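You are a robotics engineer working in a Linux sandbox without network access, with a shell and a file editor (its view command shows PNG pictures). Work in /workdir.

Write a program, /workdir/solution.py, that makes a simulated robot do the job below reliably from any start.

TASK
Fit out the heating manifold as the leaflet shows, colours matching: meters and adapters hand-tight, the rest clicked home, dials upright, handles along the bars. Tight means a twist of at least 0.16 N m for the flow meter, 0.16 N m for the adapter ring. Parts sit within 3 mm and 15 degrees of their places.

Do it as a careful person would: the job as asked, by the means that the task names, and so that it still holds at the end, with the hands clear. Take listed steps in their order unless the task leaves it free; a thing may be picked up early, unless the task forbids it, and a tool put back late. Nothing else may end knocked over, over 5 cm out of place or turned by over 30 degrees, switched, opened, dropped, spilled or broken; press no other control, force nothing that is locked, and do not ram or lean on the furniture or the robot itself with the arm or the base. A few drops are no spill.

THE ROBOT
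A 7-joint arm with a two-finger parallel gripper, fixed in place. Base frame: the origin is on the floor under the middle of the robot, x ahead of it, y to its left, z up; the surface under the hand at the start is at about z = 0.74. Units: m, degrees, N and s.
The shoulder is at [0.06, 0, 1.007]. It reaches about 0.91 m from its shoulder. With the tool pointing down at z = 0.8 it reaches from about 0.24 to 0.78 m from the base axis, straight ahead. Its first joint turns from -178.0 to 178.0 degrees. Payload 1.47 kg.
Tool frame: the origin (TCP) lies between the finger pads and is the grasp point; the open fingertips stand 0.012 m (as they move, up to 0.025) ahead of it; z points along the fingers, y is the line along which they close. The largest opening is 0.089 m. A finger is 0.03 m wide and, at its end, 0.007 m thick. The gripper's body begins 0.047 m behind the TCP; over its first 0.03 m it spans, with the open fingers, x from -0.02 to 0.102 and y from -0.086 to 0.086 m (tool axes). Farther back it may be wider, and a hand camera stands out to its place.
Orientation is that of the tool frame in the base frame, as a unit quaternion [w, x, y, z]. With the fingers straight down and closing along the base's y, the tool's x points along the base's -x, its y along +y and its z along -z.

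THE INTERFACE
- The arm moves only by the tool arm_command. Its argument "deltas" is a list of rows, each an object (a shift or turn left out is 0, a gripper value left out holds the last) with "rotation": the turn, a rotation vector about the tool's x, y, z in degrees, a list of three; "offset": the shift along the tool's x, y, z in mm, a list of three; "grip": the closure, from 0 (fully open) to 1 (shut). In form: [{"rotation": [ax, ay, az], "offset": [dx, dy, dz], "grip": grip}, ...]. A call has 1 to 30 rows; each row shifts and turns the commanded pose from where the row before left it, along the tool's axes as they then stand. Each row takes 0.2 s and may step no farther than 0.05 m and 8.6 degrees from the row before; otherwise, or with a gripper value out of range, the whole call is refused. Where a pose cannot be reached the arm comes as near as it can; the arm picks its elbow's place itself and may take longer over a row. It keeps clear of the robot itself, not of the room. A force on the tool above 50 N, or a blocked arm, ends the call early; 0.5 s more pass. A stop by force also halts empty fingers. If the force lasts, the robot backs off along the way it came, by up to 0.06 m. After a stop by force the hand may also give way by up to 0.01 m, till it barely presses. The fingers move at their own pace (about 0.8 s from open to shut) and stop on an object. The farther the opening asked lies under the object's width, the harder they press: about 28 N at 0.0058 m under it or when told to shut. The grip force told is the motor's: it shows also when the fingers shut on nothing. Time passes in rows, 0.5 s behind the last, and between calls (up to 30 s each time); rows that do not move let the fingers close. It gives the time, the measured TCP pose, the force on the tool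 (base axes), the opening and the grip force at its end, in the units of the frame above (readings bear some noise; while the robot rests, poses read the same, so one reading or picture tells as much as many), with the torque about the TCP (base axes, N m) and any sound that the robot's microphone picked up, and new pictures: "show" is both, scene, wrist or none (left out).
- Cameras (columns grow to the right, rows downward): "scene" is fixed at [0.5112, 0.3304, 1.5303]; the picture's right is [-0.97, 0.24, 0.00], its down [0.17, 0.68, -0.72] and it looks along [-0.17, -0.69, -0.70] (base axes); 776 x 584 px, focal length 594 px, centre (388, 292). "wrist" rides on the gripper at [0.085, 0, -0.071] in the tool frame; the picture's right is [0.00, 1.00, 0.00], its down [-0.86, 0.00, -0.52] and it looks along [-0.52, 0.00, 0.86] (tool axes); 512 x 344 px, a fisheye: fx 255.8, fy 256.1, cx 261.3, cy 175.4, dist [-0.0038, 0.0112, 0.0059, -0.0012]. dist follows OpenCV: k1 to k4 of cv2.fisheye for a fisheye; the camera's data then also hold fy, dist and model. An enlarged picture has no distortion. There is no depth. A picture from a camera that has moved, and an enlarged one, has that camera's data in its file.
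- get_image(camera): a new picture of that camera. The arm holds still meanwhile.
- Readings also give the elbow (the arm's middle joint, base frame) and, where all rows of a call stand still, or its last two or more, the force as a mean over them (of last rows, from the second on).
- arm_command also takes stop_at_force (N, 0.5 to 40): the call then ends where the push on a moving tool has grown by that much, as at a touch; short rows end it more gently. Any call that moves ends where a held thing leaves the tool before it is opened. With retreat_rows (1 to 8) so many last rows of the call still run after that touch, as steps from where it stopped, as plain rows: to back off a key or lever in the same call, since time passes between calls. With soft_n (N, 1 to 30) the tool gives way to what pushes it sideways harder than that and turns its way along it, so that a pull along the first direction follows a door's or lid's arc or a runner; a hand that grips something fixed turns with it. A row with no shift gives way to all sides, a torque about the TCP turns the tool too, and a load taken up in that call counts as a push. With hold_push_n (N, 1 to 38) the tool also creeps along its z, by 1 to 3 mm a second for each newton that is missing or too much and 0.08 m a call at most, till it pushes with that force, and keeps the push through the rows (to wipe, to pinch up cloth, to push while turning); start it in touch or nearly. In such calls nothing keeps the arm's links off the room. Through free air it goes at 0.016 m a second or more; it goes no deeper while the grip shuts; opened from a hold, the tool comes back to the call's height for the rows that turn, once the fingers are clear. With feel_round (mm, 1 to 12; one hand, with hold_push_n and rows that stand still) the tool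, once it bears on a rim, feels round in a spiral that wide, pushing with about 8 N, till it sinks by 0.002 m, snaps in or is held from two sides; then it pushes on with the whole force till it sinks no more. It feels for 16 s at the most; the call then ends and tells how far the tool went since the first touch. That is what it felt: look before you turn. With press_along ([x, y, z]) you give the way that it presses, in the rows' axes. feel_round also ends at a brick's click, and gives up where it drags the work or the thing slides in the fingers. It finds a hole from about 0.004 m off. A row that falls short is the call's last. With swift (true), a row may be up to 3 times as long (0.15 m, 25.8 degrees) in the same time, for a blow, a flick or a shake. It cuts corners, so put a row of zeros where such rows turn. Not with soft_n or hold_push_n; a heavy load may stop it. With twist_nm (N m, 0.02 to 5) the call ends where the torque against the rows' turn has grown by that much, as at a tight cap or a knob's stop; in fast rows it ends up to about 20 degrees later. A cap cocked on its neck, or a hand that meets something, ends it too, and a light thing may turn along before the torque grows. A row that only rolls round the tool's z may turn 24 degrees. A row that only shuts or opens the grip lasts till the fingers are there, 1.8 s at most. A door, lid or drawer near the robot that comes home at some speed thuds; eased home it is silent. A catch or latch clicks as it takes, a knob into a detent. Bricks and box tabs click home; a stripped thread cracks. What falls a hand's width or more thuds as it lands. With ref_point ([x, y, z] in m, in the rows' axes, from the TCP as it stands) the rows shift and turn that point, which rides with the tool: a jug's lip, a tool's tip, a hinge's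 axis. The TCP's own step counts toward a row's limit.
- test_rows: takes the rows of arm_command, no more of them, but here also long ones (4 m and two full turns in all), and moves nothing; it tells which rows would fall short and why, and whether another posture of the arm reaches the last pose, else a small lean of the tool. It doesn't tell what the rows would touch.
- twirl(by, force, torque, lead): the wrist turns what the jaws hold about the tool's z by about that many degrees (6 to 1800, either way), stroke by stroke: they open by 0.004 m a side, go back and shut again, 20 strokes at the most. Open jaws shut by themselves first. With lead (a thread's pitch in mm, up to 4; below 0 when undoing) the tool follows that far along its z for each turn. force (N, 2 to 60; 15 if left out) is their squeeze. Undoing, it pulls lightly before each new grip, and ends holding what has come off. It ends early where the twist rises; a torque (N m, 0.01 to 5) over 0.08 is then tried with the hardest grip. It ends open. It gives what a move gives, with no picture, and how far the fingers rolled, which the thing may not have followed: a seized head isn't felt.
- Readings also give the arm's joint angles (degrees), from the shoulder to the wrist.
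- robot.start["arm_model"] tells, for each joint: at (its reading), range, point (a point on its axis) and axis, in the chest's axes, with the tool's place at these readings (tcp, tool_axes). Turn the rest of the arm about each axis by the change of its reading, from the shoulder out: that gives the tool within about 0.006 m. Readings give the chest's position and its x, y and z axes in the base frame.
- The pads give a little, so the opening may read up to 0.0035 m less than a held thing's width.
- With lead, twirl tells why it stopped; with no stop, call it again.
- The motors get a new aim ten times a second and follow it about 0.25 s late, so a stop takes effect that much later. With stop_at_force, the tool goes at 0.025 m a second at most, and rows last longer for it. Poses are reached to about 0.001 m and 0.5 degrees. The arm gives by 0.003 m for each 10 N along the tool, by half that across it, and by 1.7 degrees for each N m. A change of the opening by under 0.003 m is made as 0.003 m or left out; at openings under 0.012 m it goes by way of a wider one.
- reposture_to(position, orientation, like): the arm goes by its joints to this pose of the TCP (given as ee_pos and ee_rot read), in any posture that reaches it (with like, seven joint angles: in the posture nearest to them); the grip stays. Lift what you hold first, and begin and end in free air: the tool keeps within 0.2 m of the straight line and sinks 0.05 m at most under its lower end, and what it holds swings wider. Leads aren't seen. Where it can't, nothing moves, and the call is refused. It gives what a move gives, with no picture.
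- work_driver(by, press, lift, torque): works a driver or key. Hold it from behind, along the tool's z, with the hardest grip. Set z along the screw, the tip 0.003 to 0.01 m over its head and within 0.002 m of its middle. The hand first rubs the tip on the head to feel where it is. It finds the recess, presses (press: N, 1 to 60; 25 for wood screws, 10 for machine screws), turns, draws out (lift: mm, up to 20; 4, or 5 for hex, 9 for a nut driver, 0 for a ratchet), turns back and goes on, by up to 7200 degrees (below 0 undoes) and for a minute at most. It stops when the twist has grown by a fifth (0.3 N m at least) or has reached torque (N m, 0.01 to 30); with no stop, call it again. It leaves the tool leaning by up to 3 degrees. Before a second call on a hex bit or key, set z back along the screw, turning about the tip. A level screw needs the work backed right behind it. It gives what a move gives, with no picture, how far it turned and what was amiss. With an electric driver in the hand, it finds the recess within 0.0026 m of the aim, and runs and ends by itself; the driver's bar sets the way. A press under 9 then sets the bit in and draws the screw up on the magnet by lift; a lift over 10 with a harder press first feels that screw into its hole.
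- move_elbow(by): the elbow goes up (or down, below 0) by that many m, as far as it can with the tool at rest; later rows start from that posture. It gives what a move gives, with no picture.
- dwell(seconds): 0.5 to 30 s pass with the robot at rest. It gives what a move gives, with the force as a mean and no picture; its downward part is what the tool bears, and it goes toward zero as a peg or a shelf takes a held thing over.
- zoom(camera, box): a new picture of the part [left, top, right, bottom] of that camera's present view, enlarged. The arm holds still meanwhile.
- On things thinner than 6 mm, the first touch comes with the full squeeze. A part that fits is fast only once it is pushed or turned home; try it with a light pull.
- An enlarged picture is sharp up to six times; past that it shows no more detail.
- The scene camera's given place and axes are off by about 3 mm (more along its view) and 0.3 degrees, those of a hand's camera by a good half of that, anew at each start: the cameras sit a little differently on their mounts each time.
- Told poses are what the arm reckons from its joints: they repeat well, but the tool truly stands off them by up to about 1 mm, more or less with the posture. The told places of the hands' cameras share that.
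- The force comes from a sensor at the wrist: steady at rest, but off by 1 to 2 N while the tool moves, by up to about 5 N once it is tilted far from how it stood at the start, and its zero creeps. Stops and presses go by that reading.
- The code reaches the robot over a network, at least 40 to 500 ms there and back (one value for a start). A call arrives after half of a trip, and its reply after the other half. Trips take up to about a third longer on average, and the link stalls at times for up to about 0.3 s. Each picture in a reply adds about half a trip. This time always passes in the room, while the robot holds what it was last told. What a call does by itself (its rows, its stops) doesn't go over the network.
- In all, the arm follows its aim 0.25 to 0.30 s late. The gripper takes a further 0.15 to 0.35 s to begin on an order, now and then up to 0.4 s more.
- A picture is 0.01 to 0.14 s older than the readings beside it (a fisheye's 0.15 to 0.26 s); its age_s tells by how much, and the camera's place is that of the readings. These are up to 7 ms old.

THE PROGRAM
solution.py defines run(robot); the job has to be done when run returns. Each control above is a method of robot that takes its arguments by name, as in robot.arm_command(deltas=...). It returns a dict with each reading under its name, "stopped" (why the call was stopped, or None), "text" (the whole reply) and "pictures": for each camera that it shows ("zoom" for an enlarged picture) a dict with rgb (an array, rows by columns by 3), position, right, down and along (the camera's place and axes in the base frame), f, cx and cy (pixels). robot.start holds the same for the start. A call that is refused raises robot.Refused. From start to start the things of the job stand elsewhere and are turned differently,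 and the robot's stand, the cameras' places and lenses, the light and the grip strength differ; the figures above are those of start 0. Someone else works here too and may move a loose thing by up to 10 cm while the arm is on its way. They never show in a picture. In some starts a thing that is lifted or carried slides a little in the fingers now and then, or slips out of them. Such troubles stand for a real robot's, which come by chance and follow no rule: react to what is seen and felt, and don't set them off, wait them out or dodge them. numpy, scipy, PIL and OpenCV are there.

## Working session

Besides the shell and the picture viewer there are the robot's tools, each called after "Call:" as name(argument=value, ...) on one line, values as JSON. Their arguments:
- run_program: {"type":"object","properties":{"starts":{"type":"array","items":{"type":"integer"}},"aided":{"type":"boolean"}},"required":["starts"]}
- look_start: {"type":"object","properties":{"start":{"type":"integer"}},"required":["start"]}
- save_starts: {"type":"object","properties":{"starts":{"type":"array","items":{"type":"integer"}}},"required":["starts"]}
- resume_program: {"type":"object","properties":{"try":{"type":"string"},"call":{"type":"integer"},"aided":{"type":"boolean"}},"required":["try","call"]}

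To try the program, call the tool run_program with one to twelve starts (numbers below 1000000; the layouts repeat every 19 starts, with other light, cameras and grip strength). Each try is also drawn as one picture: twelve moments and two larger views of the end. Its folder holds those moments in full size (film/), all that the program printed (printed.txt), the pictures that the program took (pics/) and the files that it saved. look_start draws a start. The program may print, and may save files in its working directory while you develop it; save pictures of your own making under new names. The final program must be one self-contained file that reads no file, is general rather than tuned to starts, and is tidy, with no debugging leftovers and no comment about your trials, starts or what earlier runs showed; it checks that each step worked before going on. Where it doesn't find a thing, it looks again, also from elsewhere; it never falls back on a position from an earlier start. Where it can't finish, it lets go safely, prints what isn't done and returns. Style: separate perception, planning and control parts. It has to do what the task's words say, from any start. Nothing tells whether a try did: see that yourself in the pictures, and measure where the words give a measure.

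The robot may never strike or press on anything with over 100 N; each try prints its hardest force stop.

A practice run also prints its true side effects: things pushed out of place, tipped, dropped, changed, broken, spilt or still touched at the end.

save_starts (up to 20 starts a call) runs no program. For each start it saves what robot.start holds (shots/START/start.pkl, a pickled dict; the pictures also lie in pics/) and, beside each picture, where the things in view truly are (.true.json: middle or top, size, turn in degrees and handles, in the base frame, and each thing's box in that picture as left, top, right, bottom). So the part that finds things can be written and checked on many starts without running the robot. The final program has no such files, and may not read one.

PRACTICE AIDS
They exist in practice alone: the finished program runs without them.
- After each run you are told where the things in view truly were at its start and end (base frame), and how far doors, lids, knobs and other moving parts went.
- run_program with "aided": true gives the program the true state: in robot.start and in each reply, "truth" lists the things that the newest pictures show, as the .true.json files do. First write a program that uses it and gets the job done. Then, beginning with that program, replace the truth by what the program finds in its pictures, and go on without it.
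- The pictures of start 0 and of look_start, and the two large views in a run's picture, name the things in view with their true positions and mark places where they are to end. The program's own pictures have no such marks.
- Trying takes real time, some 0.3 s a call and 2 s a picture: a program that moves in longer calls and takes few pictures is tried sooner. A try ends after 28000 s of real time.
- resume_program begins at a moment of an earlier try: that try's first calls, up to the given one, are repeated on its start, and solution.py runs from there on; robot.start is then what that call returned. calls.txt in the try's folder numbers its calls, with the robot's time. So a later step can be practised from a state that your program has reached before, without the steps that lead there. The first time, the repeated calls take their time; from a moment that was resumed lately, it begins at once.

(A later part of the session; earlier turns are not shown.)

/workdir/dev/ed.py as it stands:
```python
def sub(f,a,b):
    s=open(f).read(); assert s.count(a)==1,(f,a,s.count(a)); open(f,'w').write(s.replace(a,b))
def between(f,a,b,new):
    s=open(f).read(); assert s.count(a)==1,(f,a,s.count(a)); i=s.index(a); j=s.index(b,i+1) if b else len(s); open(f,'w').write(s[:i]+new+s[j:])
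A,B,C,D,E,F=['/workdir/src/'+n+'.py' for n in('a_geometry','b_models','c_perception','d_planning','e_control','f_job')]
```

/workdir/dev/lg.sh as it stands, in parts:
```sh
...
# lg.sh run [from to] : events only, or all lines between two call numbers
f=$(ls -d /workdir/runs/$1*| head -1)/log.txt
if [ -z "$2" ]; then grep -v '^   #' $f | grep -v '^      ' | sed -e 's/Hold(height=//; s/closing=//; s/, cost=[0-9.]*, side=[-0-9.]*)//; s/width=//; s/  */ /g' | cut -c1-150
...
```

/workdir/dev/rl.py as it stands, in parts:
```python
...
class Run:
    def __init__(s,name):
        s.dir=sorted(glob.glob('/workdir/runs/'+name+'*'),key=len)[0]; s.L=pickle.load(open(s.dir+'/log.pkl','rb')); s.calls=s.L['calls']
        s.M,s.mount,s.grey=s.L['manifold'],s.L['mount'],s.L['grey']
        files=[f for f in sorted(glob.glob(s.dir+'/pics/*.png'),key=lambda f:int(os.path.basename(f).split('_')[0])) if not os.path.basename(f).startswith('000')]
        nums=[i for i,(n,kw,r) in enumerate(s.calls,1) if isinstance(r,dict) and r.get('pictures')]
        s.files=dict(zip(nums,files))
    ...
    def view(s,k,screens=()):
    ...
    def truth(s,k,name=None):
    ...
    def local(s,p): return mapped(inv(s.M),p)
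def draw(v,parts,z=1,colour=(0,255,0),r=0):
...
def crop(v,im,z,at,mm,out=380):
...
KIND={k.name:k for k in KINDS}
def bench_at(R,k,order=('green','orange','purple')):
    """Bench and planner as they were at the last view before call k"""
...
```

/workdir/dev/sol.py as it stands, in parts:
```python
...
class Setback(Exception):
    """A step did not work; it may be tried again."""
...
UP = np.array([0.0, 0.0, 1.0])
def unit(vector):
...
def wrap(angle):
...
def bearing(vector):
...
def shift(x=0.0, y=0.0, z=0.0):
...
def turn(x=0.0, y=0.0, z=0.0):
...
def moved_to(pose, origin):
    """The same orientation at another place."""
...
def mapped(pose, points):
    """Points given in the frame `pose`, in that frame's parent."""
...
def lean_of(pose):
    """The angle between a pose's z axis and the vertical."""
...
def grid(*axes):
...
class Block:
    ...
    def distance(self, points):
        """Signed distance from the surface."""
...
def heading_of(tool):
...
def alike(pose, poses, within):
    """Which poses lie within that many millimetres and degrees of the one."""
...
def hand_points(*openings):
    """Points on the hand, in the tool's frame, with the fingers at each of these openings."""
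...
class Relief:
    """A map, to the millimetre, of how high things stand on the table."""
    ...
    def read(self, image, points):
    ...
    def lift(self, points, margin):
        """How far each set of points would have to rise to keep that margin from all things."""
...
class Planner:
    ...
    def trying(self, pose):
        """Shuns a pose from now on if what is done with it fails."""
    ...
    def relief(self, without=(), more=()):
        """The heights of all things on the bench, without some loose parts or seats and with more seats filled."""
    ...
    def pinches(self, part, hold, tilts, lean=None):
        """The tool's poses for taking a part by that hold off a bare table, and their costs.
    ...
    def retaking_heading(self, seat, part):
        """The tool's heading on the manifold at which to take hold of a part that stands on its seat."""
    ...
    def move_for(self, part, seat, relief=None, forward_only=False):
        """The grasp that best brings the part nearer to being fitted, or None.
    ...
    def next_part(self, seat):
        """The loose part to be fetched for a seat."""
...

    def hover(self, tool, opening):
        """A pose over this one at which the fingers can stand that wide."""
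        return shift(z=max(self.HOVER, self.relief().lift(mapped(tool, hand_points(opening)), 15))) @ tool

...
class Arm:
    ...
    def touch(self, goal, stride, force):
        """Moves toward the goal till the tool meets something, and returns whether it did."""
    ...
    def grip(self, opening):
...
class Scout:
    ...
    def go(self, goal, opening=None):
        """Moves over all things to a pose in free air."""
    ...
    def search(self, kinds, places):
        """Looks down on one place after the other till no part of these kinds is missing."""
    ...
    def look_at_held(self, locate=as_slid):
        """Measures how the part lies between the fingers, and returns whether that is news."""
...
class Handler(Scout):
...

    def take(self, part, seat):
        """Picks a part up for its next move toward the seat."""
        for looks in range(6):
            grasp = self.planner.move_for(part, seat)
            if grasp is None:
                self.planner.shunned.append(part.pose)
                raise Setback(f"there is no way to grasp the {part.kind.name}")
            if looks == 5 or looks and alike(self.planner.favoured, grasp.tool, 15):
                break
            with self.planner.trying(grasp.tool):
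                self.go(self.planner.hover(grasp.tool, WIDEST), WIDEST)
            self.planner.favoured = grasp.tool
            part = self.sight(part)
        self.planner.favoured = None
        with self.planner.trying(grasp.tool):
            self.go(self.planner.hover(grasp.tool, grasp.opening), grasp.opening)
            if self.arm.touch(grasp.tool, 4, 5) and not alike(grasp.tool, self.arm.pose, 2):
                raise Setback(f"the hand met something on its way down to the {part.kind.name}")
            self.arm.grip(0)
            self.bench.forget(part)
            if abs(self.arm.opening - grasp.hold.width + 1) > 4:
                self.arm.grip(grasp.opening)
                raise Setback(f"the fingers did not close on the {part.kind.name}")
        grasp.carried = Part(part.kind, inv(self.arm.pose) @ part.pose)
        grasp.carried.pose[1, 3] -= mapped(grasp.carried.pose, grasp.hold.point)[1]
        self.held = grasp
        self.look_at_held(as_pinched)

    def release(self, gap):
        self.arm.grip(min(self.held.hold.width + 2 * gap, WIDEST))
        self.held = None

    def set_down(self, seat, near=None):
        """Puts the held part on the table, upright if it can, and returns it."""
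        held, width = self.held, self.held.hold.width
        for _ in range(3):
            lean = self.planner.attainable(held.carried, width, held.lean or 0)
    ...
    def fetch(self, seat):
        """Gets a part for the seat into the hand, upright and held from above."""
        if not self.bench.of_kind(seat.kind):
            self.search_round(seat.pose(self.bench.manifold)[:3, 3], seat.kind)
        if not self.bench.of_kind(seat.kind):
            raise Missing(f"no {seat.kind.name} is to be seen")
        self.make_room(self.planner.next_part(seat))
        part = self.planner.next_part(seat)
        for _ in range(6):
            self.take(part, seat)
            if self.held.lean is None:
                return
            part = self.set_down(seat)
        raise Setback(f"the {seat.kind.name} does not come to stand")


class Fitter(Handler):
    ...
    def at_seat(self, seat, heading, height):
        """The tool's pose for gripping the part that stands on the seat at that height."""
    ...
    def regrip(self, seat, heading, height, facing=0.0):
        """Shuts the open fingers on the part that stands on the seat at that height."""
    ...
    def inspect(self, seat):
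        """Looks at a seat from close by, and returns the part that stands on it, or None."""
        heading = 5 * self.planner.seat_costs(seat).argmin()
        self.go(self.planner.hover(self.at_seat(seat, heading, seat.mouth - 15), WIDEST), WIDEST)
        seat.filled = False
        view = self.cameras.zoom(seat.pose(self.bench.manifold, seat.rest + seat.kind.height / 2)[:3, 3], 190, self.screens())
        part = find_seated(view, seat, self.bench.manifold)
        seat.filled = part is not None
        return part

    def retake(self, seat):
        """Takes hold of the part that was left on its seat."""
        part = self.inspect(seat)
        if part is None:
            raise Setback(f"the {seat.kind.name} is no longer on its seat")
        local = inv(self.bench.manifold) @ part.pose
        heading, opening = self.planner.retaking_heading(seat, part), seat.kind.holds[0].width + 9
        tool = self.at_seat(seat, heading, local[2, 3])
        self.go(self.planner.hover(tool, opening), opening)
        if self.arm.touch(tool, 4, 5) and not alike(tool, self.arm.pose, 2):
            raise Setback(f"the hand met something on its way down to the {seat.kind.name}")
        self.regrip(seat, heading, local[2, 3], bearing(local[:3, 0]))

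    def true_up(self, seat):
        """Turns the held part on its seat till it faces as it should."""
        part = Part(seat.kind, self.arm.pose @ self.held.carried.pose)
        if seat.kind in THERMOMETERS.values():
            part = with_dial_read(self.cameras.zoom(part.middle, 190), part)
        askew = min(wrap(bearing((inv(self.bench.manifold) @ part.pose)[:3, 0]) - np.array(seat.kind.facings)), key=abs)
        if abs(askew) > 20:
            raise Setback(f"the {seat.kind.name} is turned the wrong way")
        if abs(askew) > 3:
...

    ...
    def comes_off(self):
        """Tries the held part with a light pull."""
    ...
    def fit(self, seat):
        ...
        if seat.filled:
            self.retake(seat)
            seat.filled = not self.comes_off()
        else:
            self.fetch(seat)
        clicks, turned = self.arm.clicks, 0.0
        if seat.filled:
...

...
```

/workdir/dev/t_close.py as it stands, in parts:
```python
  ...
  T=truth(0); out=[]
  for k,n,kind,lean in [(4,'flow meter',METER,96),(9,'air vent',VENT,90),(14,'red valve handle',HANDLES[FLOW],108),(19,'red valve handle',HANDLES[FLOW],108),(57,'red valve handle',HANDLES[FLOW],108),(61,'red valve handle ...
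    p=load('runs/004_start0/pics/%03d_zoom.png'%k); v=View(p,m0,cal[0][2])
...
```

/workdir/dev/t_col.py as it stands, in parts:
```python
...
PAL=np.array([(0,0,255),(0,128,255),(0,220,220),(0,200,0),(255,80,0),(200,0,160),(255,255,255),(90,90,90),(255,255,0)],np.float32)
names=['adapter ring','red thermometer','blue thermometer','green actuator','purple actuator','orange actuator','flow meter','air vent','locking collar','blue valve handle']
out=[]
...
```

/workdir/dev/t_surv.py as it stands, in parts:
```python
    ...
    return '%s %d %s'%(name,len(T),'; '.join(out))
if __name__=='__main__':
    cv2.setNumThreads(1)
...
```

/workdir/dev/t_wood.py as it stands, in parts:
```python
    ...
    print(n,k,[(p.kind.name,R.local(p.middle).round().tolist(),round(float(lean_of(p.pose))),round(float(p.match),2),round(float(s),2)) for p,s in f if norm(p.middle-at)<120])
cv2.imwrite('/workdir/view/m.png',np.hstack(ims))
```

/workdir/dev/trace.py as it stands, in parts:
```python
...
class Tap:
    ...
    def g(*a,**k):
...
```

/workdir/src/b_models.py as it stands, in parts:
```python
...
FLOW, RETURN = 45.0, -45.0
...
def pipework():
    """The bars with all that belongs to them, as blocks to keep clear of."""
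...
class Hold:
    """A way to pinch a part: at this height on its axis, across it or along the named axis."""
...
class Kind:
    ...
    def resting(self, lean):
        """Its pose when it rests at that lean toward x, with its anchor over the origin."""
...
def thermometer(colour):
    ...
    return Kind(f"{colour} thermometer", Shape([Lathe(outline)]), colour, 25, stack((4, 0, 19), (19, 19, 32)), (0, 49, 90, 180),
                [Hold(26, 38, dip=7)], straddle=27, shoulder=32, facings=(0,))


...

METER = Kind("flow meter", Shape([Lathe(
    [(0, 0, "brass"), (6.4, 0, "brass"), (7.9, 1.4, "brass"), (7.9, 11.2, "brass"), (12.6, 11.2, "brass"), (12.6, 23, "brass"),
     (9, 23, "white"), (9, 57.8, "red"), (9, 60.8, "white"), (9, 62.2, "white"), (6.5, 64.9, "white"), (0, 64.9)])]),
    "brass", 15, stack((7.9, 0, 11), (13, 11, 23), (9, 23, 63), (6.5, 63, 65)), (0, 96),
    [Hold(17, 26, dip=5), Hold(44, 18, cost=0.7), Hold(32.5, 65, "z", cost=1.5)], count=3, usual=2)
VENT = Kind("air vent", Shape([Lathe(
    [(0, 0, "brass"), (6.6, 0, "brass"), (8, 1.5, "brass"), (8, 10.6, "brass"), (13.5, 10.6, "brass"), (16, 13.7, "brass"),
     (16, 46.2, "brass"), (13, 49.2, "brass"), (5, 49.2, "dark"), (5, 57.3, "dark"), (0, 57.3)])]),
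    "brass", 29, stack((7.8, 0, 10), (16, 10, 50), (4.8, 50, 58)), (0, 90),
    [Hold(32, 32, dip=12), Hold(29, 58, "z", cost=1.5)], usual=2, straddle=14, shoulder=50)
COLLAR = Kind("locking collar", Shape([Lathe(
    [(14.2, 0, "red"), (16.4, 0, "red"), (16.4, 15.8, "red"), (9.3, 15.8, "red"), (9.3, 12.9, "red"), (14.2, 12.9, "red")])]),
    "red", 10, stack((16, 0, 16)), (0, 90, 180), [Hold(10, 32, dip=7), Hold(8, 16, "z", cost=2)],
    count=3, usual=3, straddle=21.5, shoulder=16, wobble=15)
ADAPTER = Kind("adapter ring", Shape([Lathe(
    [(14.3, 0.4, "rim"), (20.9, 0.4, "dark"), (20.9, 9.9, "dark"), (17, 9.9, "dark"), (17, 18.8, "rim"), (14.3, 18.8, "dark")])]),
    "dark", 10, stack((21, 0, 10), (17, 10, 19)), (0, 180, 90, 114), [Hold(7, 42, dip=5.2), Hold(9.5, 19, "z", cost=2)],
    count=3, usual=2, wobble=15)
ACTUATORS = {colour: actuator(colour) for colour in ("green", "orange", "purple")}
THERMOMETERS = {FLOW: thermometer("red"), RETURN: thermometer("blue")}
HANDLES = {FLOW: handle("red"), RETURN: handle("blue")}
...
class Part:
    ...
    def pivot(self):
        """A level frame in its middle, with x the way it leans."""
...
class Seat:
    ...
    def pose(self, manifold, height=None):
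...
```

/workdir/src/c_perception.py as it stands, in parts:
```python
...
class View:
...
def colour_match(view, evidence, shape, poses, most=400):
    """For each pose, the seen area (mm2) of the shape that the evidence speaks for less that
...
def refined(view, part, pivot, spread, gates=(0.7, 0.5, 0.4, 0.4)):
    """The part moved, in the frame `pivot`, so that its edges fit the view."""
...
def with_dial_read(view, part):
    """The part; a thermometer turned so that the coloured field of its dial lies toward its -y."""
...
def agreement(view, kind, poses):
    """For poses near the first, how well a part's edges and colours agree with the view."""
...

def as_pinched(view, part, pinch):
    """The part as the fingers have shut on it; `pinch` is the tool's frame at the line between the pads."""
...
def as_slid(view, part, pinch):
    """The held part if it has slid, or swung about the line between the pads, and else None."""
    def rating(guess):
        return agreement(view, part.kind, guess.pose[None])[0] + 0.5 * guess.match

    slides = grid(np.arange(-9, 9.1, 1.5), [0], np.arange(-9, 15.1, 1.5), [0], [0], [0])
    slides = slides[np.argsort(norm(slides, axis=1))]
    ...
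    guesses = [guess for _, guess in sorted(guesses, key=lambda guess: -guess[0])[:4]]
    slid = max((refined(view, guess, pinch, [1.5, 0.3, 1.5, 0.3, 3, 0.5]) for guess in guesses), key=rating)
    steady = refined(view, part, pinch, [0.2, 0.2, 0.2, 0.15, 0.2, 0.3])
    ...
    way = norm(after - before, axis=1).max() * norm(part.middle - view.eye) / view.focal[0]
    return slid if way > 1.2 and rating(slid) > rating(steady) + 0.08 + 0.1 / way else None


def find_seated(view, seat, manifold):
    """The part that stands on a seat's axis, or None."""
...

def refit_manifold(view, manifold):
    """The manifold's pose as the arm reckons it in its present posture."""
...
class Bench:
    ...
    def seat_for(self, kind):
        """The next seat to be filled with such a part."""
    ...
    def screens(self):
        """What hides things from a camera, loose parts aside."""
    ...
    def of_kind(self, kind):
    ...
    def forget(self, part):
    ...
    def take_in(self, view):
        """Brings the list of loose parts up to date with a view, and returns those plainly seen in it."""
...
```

```bash
cd /workdir/dev; cat > t_mc.py <<'EOF'
# parts between the bars: can they be grasped?
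from rl import *
import multiprocessing as mp
def one(a):
    name,seed=a; rng=np.random.default_rng(seed)
    R=Run('019_start%d'%[18,20,22,23,26,28][seed%6]); b,P=bench_at(R,100); b.loose=[]
    kind=KIND[name]; seats=[s for s in b.seats if s.kind is kind]; seat=seats[rng.integers(len(seats))]
    for s in b.seats: s.filled=s.done=b.seats.index(s)<b.seats.index(seat)
    while True:
        lean=kind.rests[rng.integers(len(kind.rests))]
        p=Part(kind,R.M@shift(seat.x+rng.normal()*35,rng.uniform(-20,30),10.5)@turn(z=rng.uniform(0,360))@kind.resting(lean))
        pts=mapped(p.pose,kind.outline)
        if min(k.distance(pts).min() for k in b.pipework())>0 and R.local(p.middle)[0]>-190: break
    b.loose=[p]; g=P.move_for(p,seat)
    under=Relief(R.M,b.pipework()).lift(pts,0)>0
    return name,lean,R.local(p.middle).round(),round(wrap(bearing(p.pose[:3,2])-bearing(R.M[:3,0]))),under,g and (round(g.cost,1),g.lean,g.hold.closing)
if __name__=='__main__':
    cv2.setNumThreads(1)
    jobs=[(n,s) for n in ['flow meter','locking collar','adapter ring','green actuator','air vent','red thermometer','red handle'] for s in range(16)]
    with mp.Pool(2) as Q: out=Q.map(one,jobs)
    for n in dict.fromkeys(j[0] for j in jobs):
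        o=[r for r in out if r[0]==n]
        print(n,'ok',sum(r[5] is not None for r in o),'/',len(o),'under',sum(r[4] for r in o),'ok&under',sum(r[4] and r[5] is not None for r in o))
        print('   no:',' '.join('[l%d %d,%d h%d%s]'%(r[1],r[2][0],r[2][1],r[3],' U'*int(r[4])) for r in o if r[5] is None))
EOF
export OMP_NUM_THREADS=1 OPENBLAS_NUM_THREADS=1; time python3 t_mc.py
```

```text
flow meter ok 6 / 16 under 11 ok&under 2
   no: [l96 44,11 h-66 U] [l96 -31,36 h109 U] [l96 56,6 h-158 U] [l96 20,-3 h-35 U] [l96 50,11 h135 U] [l96 75,36 h81 U] [l96 -1,14 h-29 U] [l96 47,35 h54 U] [l96 -47,38 h94 U] [l96 106,2 h16]
locking collar ok 2 / 16 under 13 ok&under 0
   no: [l0 75,10 h-39 U] [l0 16,21 h16 U] [l0 44,21 h-143 U] [l0 -27,20 h-142 U] [l180 56,29 h18 U] [l180 16,6 h-150 U] [l90 64,-3 h135 U] [l90 72,17 h81 U] [l0 15,-4 h-143] [l180 8,10 h38 U] [l180 37,21 h18 U] [l0 -14,10 h30 U] [l180 -46,21 h-164 U] [l90 -18,20 h-102 U]
adapter ring ok 1 / 16 under 16 ok&under 1
   no: [l0 36,23 h-39 U] [l0 16,21 h16 U] [l180 44,21 h37 U] [l0 -27,20 h-142 U] [l180 62,20 h18 U] [l114 16,5 h103 U] [l90 63,-2 h135 U] [l180 45,3 h-164 U] [l180 15,-4 h37 U] [l114 36,21 h54 U] [l0 -14,10 h30 U] [l90 -43,13 h41 U] [l114 -46,20 h94 U] [l180 -18,18 h37 U] [l180 44,16 h38 U]
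green actuator ok 12 / 16 under 5 ok&under 1
   no: [l90 -44,1 h-76 U] [l90 -30,6 h-37 U] [l90 3,8 h21 U] [l90 -4,6 h-26 U]
air vent ok 11 / 16 under 5 ok&under 1
   no: [l90 35,20 h-150 U] [l90 68,7 h-35 U] [l90 134,19 h81 U] [l0 43,0 h-143] [l90 16,21 h94 U]
red thermometer ok 4 / 16 under 9 ok&under 1
   no: [l90 -124,31 h-142 U] [l49 -94,3 h-76] [l180 -130,21 h37 U] [l90 -126,24 h29 U] [l49 -45,-6 h135 U] [l90 -137,23 h2 U] [l90 -117,1 h175] [l180 -137,21 h18 U] [l0 -122,26 h30 U] [l49 -52,-3 h-119] [l180 -130,29 h-164 U] [l180 -85,-3 h38]
red handle ok 9 / 16 under 7 ok&under 3
   no: [l108 -181,28 h-142 U] [l108 -135,5 h-62] [l180 -183,21 h37 U] [l180 -171,29 h18 U] [l180 -125,-1 h-150] [l180 -120,2 h141] [l180 -119,27 h-164 U]
real	5m44.825s
user	10m38.914s
sys	0m24.953s
```

```bash
cd /workdir/dev; python3 t_drop.py '017*' '018*' '019*' 2>&1 | cut -c1-150 | head -60
```

```text
start1 403 locking collar from [ 330. -236.  103.] lost by [206. -29. 172.] -> (404, array([278., 333.,  17.]), 'tilt', 90)
start1 1546 air vent from [ 309. -128.  107.] lost by [ 335. -185.  118.] -> (1547, array([ 242., -176.,   16.]), 'tilt', 90)
start1 1750 blue handle from [-341. -105.  117.] lost by [-211.  -51.  139.] -> None
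start10 682 green actuator from [-120. -141.  115.] lost by [-260. -151.  118.] -> (683, array([-169., -106.,   25.]), 'tilt', 180)
start11 305 locking collar from [175. 171. 104.] lost by [ 249. -172.  109.] -> (306, array([ 240., -125.,   17.]), 'tilt', 90)
start11 727 air vent from [ 369. -191.   32.] lost by [ 369. -191.  107.] -> (740, array([ 363., -198.,   92.]), 'tilt', 90)
start11 741 air vent from [ 369. -190.  107.] lost by [ 387. -203.  114.] -> (742, array([ 541., -169.,   16.]), 'tilt', 90)
start11 885 red handle from [-335.   15.  100.] lost by [-352. -130.  103.] -> (886, array([-320.,  -21.,    9.]), 'tilt', 108)
start11 1004 blue handle from [-342. -105.  116.] lost by [-203.  -49.  140.] -> None
start14 176 flow meter from [ 360. -227.  103.] lost by [ 355. -215.  111.] -> (177, array([ 414., -295.,   12.]), 'tilt', 96)
start14 948 red handle from [-366. -243.  101.] lost by [-273. -274.  116.] -> (949, array([ 333.,  119., -731.]), 'tilt', 108)
start5 439 adapter ring from [293.  99.  26.] lost by [293.  99. 102.] -> (449, array([338.,  57.,   9.]), 'tilt', 0)
start7 612 green actuator from [-400.  -75.  115.] lost by [-228.  -31.  130.] -> (613, array([-311.,    0.,   25.]), 'tilt', 180)
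start7 747 air vent from [ 188. -185.   76.] lost by [ 184. -185.   86.] -> (760, array([ 168., -179.,  104.]), 'tilt', 0)
start18 136 flow meter from [  8. 139.  34.] lost by [  8. 138.  63.] -> (137, array([  4., 164.,  12.]), 'tilt', 96)
start18 757 green actuator from [-398. -125.   68.] lost by [-311. -142.  105.] -> (758, array([-443., -282.,   21.]), 'tilt', 90)
start18 1009 red handle from [-342. -172.   54.] lost by [-342. -153.   69.] -> (1010, array([-250., -154.,    9.]), 'tilt', 108)
start21 228 flow meter from [ 349. -149.   65.] lost by [ 19. -23. 124.] -> (229, array([   4., -113.,   16.]), 'tilt', 81)
start21 830 purple actuator from [-298.  -29.   40.] lost by [-298.  -29.   84.] -> (831, array([-341.,    0.,   21.]), 'tilt', 90)
start21 1040 red handle from [-128.  143.   52.] lost by [-204.  130.   59.] -> (1052, array([-136.,  161.,   14.]), 'tilt', 179)
start22 79 flow meter from [ -36. -174.   84.] lost by [ -36. -174.   91.] -> (92, array([341., -36.,  41.]), 'tilt', 96)
start23 91 flow meter from [-369. -121.   65.] lost by [-251. -149.   76.] -> (92, array([-292., -212.,   12.]), 'tilt', 96)
start23 1055 red handle from [-146.  135.   56.] lost by [-284.  116.   63.] -> (1056, array([-213.,  118.,   14.]), 'tilt', 90)
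start28 172 flow meter from [ 383. -164.   56.] lost by [ 393. -172.   63.] -> (173, array([ 340., -144.,   12.]), 'tilt', 96)
start28 334 locking collar from [ 12. 196.  58.] lost by [ 314. -131.   63.] -> (335, array([308., -97.,   8.]), 'tilt', 0)
start36 323 locking collar from [147. 132.  62.] lost by [ 26. 118. 144.] -> (324, array([ 60., 129.,   8.]), 'tilt', 0)
start36 998 locking collar from [334. -14.  60.] lost by [335. -14.  56.] -> (1017, array([331.,  -1.,   8.]), 'tilt', 180)
start36 1802 red handle from [-178. -188.   54.] lost by [-182. -170.   70.] -> (1803, array([-172., -250.,   14.]), 'tilt', 180)
start36 3480 red handle from [-205. -181.   54.] lost by [-205. -180.   42.] -> None
```

```bash
cd /workdir/dev; python3 - <<'EOF'
from ed import *
between(C,"def find_seated(view, seat, manifold):","def refit_manifold",'''def find_on_seat(view, seat, manifold):
    """The part that stands on a seat or is perched there askew, or None."""
    kind = seat.kind
    middles = grid(np.arange(-10, 11, 2), np.arange(-10, 11, 2), np.arange(seat.home, seat.mouth + 6, 2.5) + kind.height / 2)
    middles = mapped(seat.pose(manifold, 0), middles[np.argsort(norm(middles[:, :2], axis=1), kind="stable")])

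    def best_place(attitude):
        poses = moved_to(attitude, middles) @ shift(z=-kind.height / 2)
        scores = agreement(view, kind, poses)
        return scores.max(), Part(kind, poses[scores.argmax()])

    def best_places(attitudes, count):
        return [part for _, part in sorted(map(best_place, attitudes), key=lambda entry: -entry[0])[:count]]

    upright, = best_places(manifold @ turn(z=np.arange(0, 180, 10) if kind.shape.blocks else [0]), 1)
    tilts = grid(np.arange(-32, 33, 8), np.arange(-32, 33, 8))
    tilts = tilts[norm(tilts, axis=1) < 35]
    guesses = [upright] + best_places(upright.pose @ turn(x=tilts[:, 0], y=tilts[:, 1]), 4)
    part = max((refined(view, guess, guess.pivot(), [1.5, 1.5, 2, 4, 4, 4], (1, 0.7, 0.5, 0.4, 0.4)) for guess in guesses), key=partial(rating, view))
    (area,), (whole,) = colour_match(view, view.colours, kind.shape, part.pose[None])
    return with_dial_read(view, part) if part.match > 0.55 and area > 0.4 * whole else None


''')
sub(C,'''    def rating(guess):
        return agreement(view, part.kind, guess.pose[None])[0] + 0.5 * guess.match

''','')
sub(C,"for guess in guesses), key=rating)","for guess in guesses), key=partial(rating, view))")
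sub(C,"rating(slid) > rating(steady)","rating(view, slid) > rating(view, steady)")
sub(C,"def as_pinched(view, part, pinch):",'''def rating(view, part):
    """How well a part whose pose has been refined agrees with the view."""
    return agreement(view, part.kind, part.pose[None])[0] + 0.5 * part.match


def as_pinched(view, part, pinch):''')
sub(F,"find_seated(","find_on_seat(")
EOF
python3 -c "import build"; cat > t_seat.py <<'EOF'
from rl import *
import re,time
ims=[]
for d in [d for a in sys.argv[1:] for d in sorted(glob.glob('/workdir/runs/'+a))]:
    name=os.path.basename(d); seat=None; R=None
    for line in open(d+'/log.txt'):
        if line.startswith('SEAT'): seat=line[5:].split(' call')[0]
        if 'INSPECT' in line:
            k=int(line.split()[-1]); R=R or Run(name); b,_=bench_at(R,k)
            order=eval(re.search(r'ORDER (.*)',open(d+'/log.txt').read()).group(1)); b,_=bench_at(R,k,order)
            s=[s for s in b.seats if str(s)==seat][0]
            for q in b.seats: q.filled=b.seats.index(q)<b.seats.index(s)
            v=R.view(k,b.screens()); t0=time.time(); p=find_on_seat(v,s,R.M); at=s.pose(R.M,s.rest+s.kind.height/2)[:3,3]
            T=[(R.local(np.array(t['centre'])*1000),t['tilt']) for t in R.truth(k,s.kind.name) if norm((np.array(t['centre'])*1000-at)[:2])<30]
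            print(name[1:3]+name[9:],k,seat[:14],'%.1fs'%(time.time()-t0),p and (R.local(p.middle),'lean %.0f m%.2f r%.2f'%(lean_of(p.pose),p.match,rating(v,p))),'TRUE',T)
            im=crop(v,draw(v,[p] if p else [],2),2,at,100,230); cv2.putText(im,'%s #%d'%(name[1:3]+name[9:],k),(3,14),0,0.5,(0,255,255),1); ims.append(im)
while len(ims)%6: ims.append(0*ims[0])
cv2.imwrite('/workdir/view/m.png',np.vstack([np.hstack(ims[i:i+6]) for i in range(0,len(ims),6)]))
EOF
python3 t_seat.py '019*'
```

```text
1918 435 locking collar 8.3s None TRUE []
1918 476 locking collar 8.3s None TRUE []
1921 232 flow meter on  2.7s None TRUE []
1922 362 locking collar 8.5s None TRUE []
1922 503 adapter ring o 2.8s None TRUE []
1922 639 adapter ring o 3.0s None TRUE []
1922 658 adapter ring o 2.8s None TRUE []
1923 166 flow meter on  2.7s None TRUE []
1924 676 adapter ring o 2.8s (array([ 54.3, -42. ,  68.1]), 'lean 23 m0.85 r1.28') TRUE [(array([ 54.8, -42. ,  68.9]), 23)]
1925 264 locking collar 8.7s None TRUE []
1925 303 locking collar 8.8s None TRUE []
1925 354 locking collar 8.6s None TRUE []
1925 383 locking collar 8.4s None TRUE []
1925 414 locking collar 8.2s None TRUE []
1925 443 locking collar 8.5s None TRUE []
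1925 466 locking collar 9.3s None TRUE []
1925 546 locking collar 8.9s None TRUE []
1926 973 blue handle on 3.7s None TRUE []
1927 475 adapter ring o 2.9s None TRUE []
1927 682 adapter ring o 2.9s None TRUE []
1927 1283 adapter ring o 2.8s None TRUE []
1927 1291 adapter ring o 3.0s None TRUE []
1927 1299 adapter ring o 2.9s None TRUE []
1936 342 locking collar 9.2s None TRUE []
1936 377 locking collar 9.2s None TRUE []
1936 412 locking collar 8.7s None TRUE []
1936 431 locking collar 8.7s None TRUE []
1936 463 locking collar 8.9s None TRUE []
1936 498 locking collar 9.0s None TRUE []
1936 936 locking collar 9.0s None TRUE []
1936 971 locking collar 8.7s None TRUE []
1936 1003 locking collar 8.2s None TRUE []
1936 1042 locking collar 8.3s None TRUE []
1936 1077 locking collar 8.3s None TRUE []
1936 1112 locking collar 8.1s None TRUE []
1936 1147 locking collar 7.9s None TRUE []
1936 1182 locking collar 8.0s None TRUE []
1936 1221 locking collar 8.2s None TRUE []
1936 1256 locking collar 8.1s None TRUE []
1936 1291 locking collar 8.1s None TRUE []
1936 2507 locking collar 8.1s None TRUE []
1936 2542 locking collar 8.2s None TRUE []
1936 2577 locking collar 8.2s None TRUE []
1936 2612 locking collar 8.2s None TRUE []
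1936 2647 locking collar 8.1s None TRUE []
1936 2682 locking collar 8.0s None TRUE []
1936 2717 locking collar 8.4s None TRUE []
1936 2752 locking collar 8.0s None TRUE []
1936 2792 locking collar 8.0s None TRUE []
1936 2827 locking collar 8.1s None TRUE []
1936 2862 locking collar 7.9s None TRUE []
1936 2897 locking collar 7.8s None TRUE []
1936 2939 locking collar 7.9s None TRUE []
1936 2981 locking collar 8.1s None TRUE []
1936 3016 locking collar 8.2s None TRUE []
1936 3051 locking collar 8.1s None TRUE []
```

View /workdir/view/m.png

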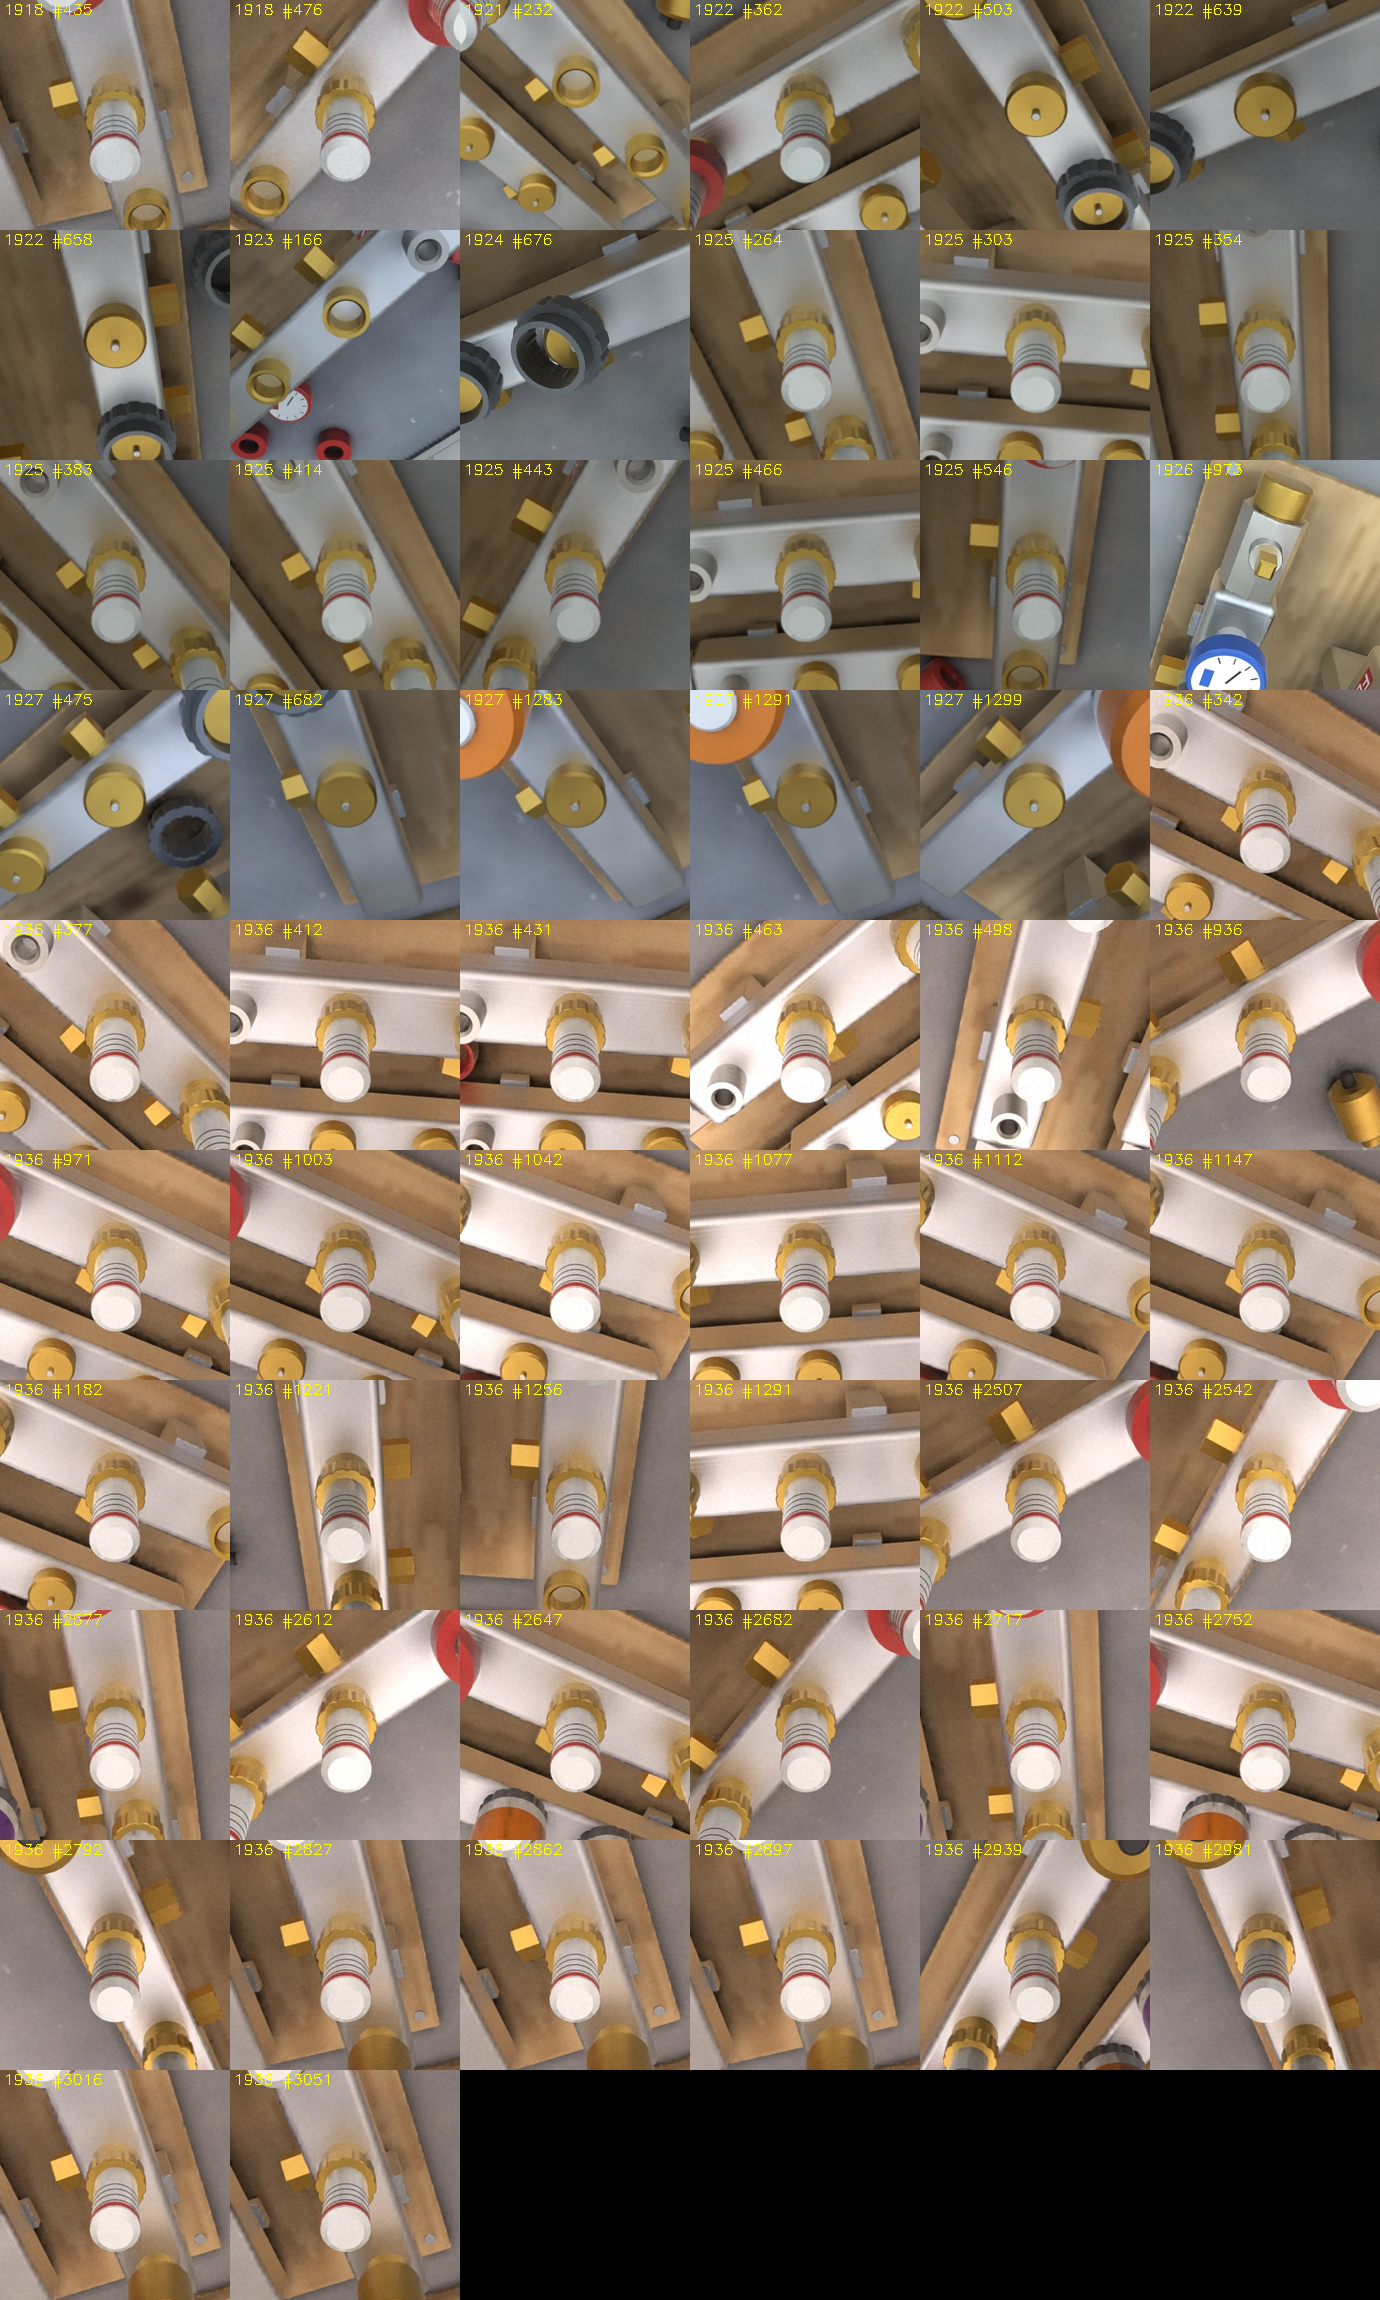

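```bash
cd /workdir/dev; python3 - <<'EOF'
from ed import *
between(F,"        self.planner.favoured = None\n        with self.planner.trying(grasp.tool):","    def release(self, gap):",'''        self.planner.favoured = None
        self.pinch(part, grasp)
        aside = self.planner.way_out(self.arm.pose, grasp)
        if aside.any():
            self.arm.touch(shift(*aside) @ self.arm.pose, 1.5, 8)

    def pinch(self, part, grasp):
        """Comes down over the part and shuts the fingers on it."""
        with self.planner.trying(grasp.tool):
            self.go(self.planner.hover(grasp.tool, grasp.opening), grasp.opening)
            if self.arm.touch(grasp.tool, 4, 5) and not alike(grasp.tool, self.arm.pose, 2):
                raise Setback(f"the hand met something on its way down to the {part.kind.name}")
            self.arm.grip(0)
            self.bench.forget(part)
            if abs(self.arm.opening - grasp.hold.width + 1) > 4:
                self.arm.grip(grasp.opening)
                raise Setback(f"the fingers did not close on the {part.kind.name}")
        grasp.carried = Part(part.kind, inv(self.arm.pose) @ part.pose)
        grasp.carried.pose[1, 3] -= mapped(grasp.carried.pose, grasp.hold.point)[1]
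        self.held = grasp
        self.look_at_held(as_pinched)

''')
sub(D,"    def hover(self, tool, opening):",'''    def way_out(self, tool, grasp):
        """The shortest shift that brings a part, just grasped, out from under the pipes."""
        points = np.concatenate([mapped(grasp.carried.pose, grasp.carried.kind.outline), hand_points(grasp.hold.width)])
        points = mapped(tool, points[points[:, 2] > -60])
        shifts = grid(np.arange(-36, 37, 3), np.arange(-36, 37, 3), [0])
        shifts = shifts[np.argsort(norm(shifts, axis=1))]
        blocked = Relief(self.bench.manifold, self.bench.pipework()).lift(points + shifts[:, None], 0) > 0
        aside = shifts[blocked.argmin()]
        return aside + 2 * unit(aside) + UP * aside.any()

    def hover(self, tool, opening):''')
between(F,"    def retake(self, seat):","    def true_up",'''    def lift_off(self, seat, part):
        """Takes a part that is perched on its seat off it, and puts it on the table."""
        seat.filled = False
        grasp = self.planner.move_for(part, seat, self.planner.relief([seat.on]), forward_only=True)
        if grasp is None:
            raise Setback(f"there is no way to grasp the {part.kind.name}")
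        self.pinch(part, grasp)
        if self.arm.touch(shift(z=20) @ self.arm.pose, 1.5, 15):
            raise Setback(f"the {part.kind.name} is jammed on its seat")
        self.set_down(seat)

    def retake(self, seat):
        """Takes hold of the part that was left on its seat, unless it is gone or has to be lifted off."""
        part = self.inspect(seat)
        if part is None:
            return
        local = inv(self.bench.manifold) @ part.pose
        if lean_of(local) > 9 or norm(local[:2, 3] - [seat.x, seat.y]) > 3.5:
            return self.lift_off(seat, part)
        heading, opening = self.planner.retaking_heading(seat, part), seat.kind.holds[0].width + 9
        tool = self.at_seat(seat, heading, local[2, 3])
        self.go(self.planner.hover(tool, opening), opening)
        if self.arm.touch(tool, 4, 5) and not alike(tool, self.arm.pose, 2):
            raise Setback(f"the hand met something on its way down to the {seat.kind.name}")
        self.regrip(seat, heading, local[2, 3], bearing(local[:3, 0]))
        self.look_at_held(as_pinched)
        seat.filled = not self.comes_off()

''')
sub(F,'''            self.retake(seat)
            seat.filled = not self.comes_off()
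        else:
            self.fetch(seat)
''','''            self.retake(seat)
        if not self.held:
            self.fetch(seat)
''')
sub(F,"returns the part that stands on it, or None.","returns the part that is on it, or None.")
EOF
python3 -c "import build"; cat > t_x.py <<'EOF'
from rl import *
R=Run('019_start24'); b,P=bench_at(R,676); s=b.seats[8]
for q in b.seats: q.filled=b.seats.index(q)<8
p=find_on_seat(R.view(676,b.screens()),s,R.M); g=P.move_for(p,s,P.relief([s.on]),True); print(g.hold,g.lean,g.cost,g.opening,R.local(g.tool[:3,3]),lean_of(g.tool))
R=Run('019_start27'); b,P=bench_at(R,479); b.take_in(R.view(479,b.screens())); p=min(b.of_kind(ADAPTER),key=lambda p:norm(R.local(p.middle))); print(R.local(p.middle)); g=P.move_for(p,b.seats[7]); print(g and (g.hold,g.lean,g.cost,P.way_out(g.tool,g)))
R=Run('019_start36'); b,P=bench_at(R,567); p=min(b.of_kind(COLLAR),key=lambda p:norm(R.local(p.middle)-[-206,-180,8])); g=P.move_for(p,b.seats[4]); print(lean_of(p.pose),g and (g.hold,g.lean,g.cost,P.way_out(g.tool,g)))
EOF
python3 t_x.py
```

```text
Hold(height=7, width=42, closing='across', dip=5.2, cost=0.0, side=0.0) 0 5.16344234751938 58 [ 52.9 -41.3  84.1] 172.0
[-4.1 11.9 19.9]
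(Hold(height=7, width=42, closing='across', dip=5.2, cost=0.0, side=0.0), 114, np.float64(26.24728261158431), array([0., 0., 0.]))
179.99999914622634 (Hold(height=10, width=32, closing='across', dip=7, cost=0.0, side=0.0), 180, np.float64(15.04219802341917), array([0., 0., 0.]))
```

```bash
cd /workdir/dev; cat > t_x.py <<'EOF'
from rl import *
R=Run('019_start36'); b,P=bench_at(R,567); b.loose=[]
for kind in [METER,COLLAR,ADAPTER,ACTUATORS['green'],VENT,THERMOMETERS[FLOW],HANDLES[FLOW]]:
  for now in kind.rests[1:]:
    p=Part(kind,R.M@shift(-250,-170,0)@turn(z=40)@kind.resting(now)); out=[]
    for lean in kind.rests:
        if lean<now-30:
            cs=[(P.pinches(p,h,P.TILTS,lean)[1].min(initial=99),h.closing) for h in kind.holds]; out.append('->%d %.1f %s'%(lean,*min(cs)))
    b.loose=[p]; g=P.move_for(p,b.seat_for(kind)); f=P.move_for(p,b.seat_for(kind),forward_only=True)
    print(kind.name,now,out,'| best',g and (g.lean,round(float(g.cost),1)),'fwd',f and (f.lean,round(float(f.cost),1),'tilt %.0f'%lean_of(f.tool)))
R=Run('019_start36'); b,P=bench_at(R,567); p=min(b.of_kind(COLLAR),key=lambda p:norm(R.local(p.middle)-[-206,-180,8])); g=P.move_for(p,b.seats[4],forward_only=True); print(lean_of(p.pose),g and (g.hold,g.lean,g.cost,lean_of(g.tool)))
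print([(q.kind.name,R.local(q.middle)) for q in b.loose if norm(q.middle-p.middle)<200])
EOF
python3 t_x.py
```

```text
flow meter 96 ['->0 1.9 across'] | best (0, 8.6) fwd (0, 8.6, 'tilt 132')
locking collar 90 ['->0 2.7 across'] | best (0, 7.3) fwd (0, 7.3, 'tilt 144')
locking collar 180 ['->0 99.0 across', '->90 99.0 across'] | best (180, 15.0) fwd None
adapter ring 180 ['->0 99.0 across', '->90 1.8 across', '->114 0.8 across'] | best (114, 12.9) fwd (114, 12.9, 'tilt 160')
adapter ring 90 ['->0 2.4 across'] | best (0, 6.7) fwd (0, 6.7, 'tilt 140')
adapter ring 114 ['->0 4.1 across'] | best (114, 12.2) fwd (0, 16.5, 'tilt 128')
green actuator 90 ['->0 1.6 across'] | best (0, 5.9) fwd (0, 5.9, 'tilt 136')
green actuator 180 ['->0 99.0 across', '->90 1.8 across'] | best (90, 14.0) fwd (90, 14.0, 'tilt 136')
air vent 90 ['->0 2.0 across'] | best (0, 6.2) fwd (0, 6.2, 'tilt 136')
red thermometer 49 ['->0 0.3 across'] | best (0, 4.4) fwd (0, 4.4, 'tilt 160')
red thermometer 90 ['->0 1.4 across', '->49 0.2 across'] | best (0, 5.7) fwd (0, 5.7, 'tilt 136')
red thermometer 180 ['->0 99.0 across', '->49 99.0 across', '->90 99.0 across'] | best (180, 15.0) fwd None
red handle 108 ['->0 4.7 x'] | best (108, 13.0) fwd (0, 18.5, 'tilt 128')
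red handle 180 ['->0 99.0 x', '->108 4.2 x'] | best (108, 16.9) fwd (108, 16.9, 'tilt 116')
179.99999914622634 None
[('locking collar', array([-206. , -180.7,    8. ])), ('blue thermometer', array([-321.4, -114. ,   16. ])), ('red handle', array([ -35.8, -145.9,    9.4]))]
```

```bash
cd /workdir/dev; python3 - <<'EOF'
from ed import *
sub(B,'[Hold(10, 32, dip=7), Hold(8, 16, "z", cost=2)]','[Hold(10, 32, dip=7), Hold(5, 32, dip=7, cost=2), Hold(8, 16, "z", cost=2)]')
sub(B,'[Hold(26, 38, dip=7)]','[Hold(26, 38, dip=7), Hold(22.5, 38, dip=7, cost=2), Hold(9, 9, cost=4)]')
sub(F,'''    def take(self, part, seat):
        """Picks a part up for its next move toward the seat."""
        for looks in range(6):
            grasp = self.planner.move_for(part, seat)
''','''    def take(self, part, seat, shifted=False):
        """Picks a part up for its next move toward the seat; one that has just been shifted is not shifted again."""
        for looks in range(6):
            grasp = self.planner.move_for(part, seat, forward_only=shifted) or self.planner.move_for(part, seat)
''')
sub(F,'''        part = self.planner.next_part(seat)
        for _ in range(6):
            self.take(part, seat)
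            if self.held.lean is None:
                return
            part = self.set_down(seat)
''','''        part, shifted = self.planner.next_part(seat), False
        for _ in range(6):
            self.take(part, seat, shifted)
            if self.held.lean is None:
                return
            shifted = abs(self.held.lean - lean_of(self.arm.pose @ self.held.carried.pose)) < 20
            part = self.set_down(seat)
''')
EOF
python3 -c "import build"; python3 t_x.py | head -14;  cat > t_y.py <<'EOF'
from rl import *
R=Run('019_start27'); b,P=bench_at(R,479); b.take_in(R.view(479,b.screens())); p=min(b.of_kind(ADAPTER),key=lambda p:norm(R.local(p.middle))); g=P.move_for(p,b.seats[7])
print(R.local(g.tool[:3,3]),wrap(heading_of(inv(R.M)@g.tool)),lean_of(g.tool))
rel=Relief(R.M,b.pipework()); pp=mapped(p.pose,ADAPTER.outline); hp=hand_points(42); hp=mapped(g.tool,hp[hp[:,2]>-60])
for dy in range(0,-24,-3): d=R.M[:3,1]*dy; print(dy,[ (round(float(rel.lift(pp+d+R.M[:3,0]*dx,0))),round(float(rel.lift(hp+d+R.M[:3,0]*dx,0)))) for dx in(-30,-24,-18,0,18)])
EOF
python3 t_y.py
```

```text
flow meter 96 ['->0 1.9 across'] | best (0, 8.6) fwd (0, 8.6, 'tilt 132')
locking collar 90 ['->0 2.7 across'] | best (0, 7.3) fwd (0, 7.3, 'tilt 144')
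locking collar 180 ['->0 99.0 across', '->90 4.9 across'] | best (90, 17.4) fwd (90, 17.4, 'tilt 132')
adapter ring 180 ['->0 99.0 across', '->90 1.8 across', '->114 0.8 across'] | best (114, 12.9) fwd (114, 12.9, 'tilt 160')
adapter ring 90 ['->0 2.4 across'] | best (0, 6.7) fwd (0, 6.7, 'tilt 140')
adapter ring 114 ['->0 4.1 across'] | best (114, 12.2) fwd (0, 16.5, 'tilt 128')
green actuator 90 ['->0 1.6 across'] | best (0, 5.9) fwd (0, 5.9, 'tilt 136')
green actuator 180 ['->0 99.0 across', '->90 1.8 across'] | best (90, 14.0) fwd (90, 14.0, 'tilt 136')
air vent 90 ['->0 2.0 across'] | best (0, 6.2) fwd (0, 6.2, 'tilt 136')
red thermometer 49 ['->0 0.3 across'] | best (0, 4.4) fwd (0, 4.4, 'tilt 160')
red thermometer 90 ['->0 1.4 across', '->49 0.2 across'] | best (0, 5.7) fwd (0, 5.7, 'tilt 136')
red thermometer 180 ['->0 99.0 across', '->49 99.0 across', '->90 5.2 across'] | best (90, 17.8) fwd (90, 17.8, 'tilt 148')
red handle 108 ['->0 4.7 x'] | best (108, 13.0) fwd (0, 18.5, 'tilt 128')
red handle 180 ['->0 99.0 x', '->108 4.2 x'] | best (108, 16.9) fwd (108, 16.9, 'tilt 116')
[-4.1 -0.6 39.3] -89.89110649070128 160.0
0 [(74, 58), (74, 58), (74, 58), (76, -6), (74, 58)]
-3 [(65, 57), (65, 57), (67, 57), (67, -6), (67, 57)]
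-6 [(58, 56), (58, 56), (67, 56), (67, -2), (67, 56)]
-9 [(58, 56), (58, 56), (67, 56), (67, 7), (67, 56)]
-12 [(-11, 23), (-11, 23), (58, 23), (67, 15), (67, 15)]
-15 [(-11, 31), (-11, 31), (58, 31), (67, 22), (67, 27)]
-18 [(-11, 38), (-11, 38), (-11, 38), (58, 30), (58, 34)]
-21 [(33, 46), (33, 46), (33, 46), (33, 41), (33, 42)]
```

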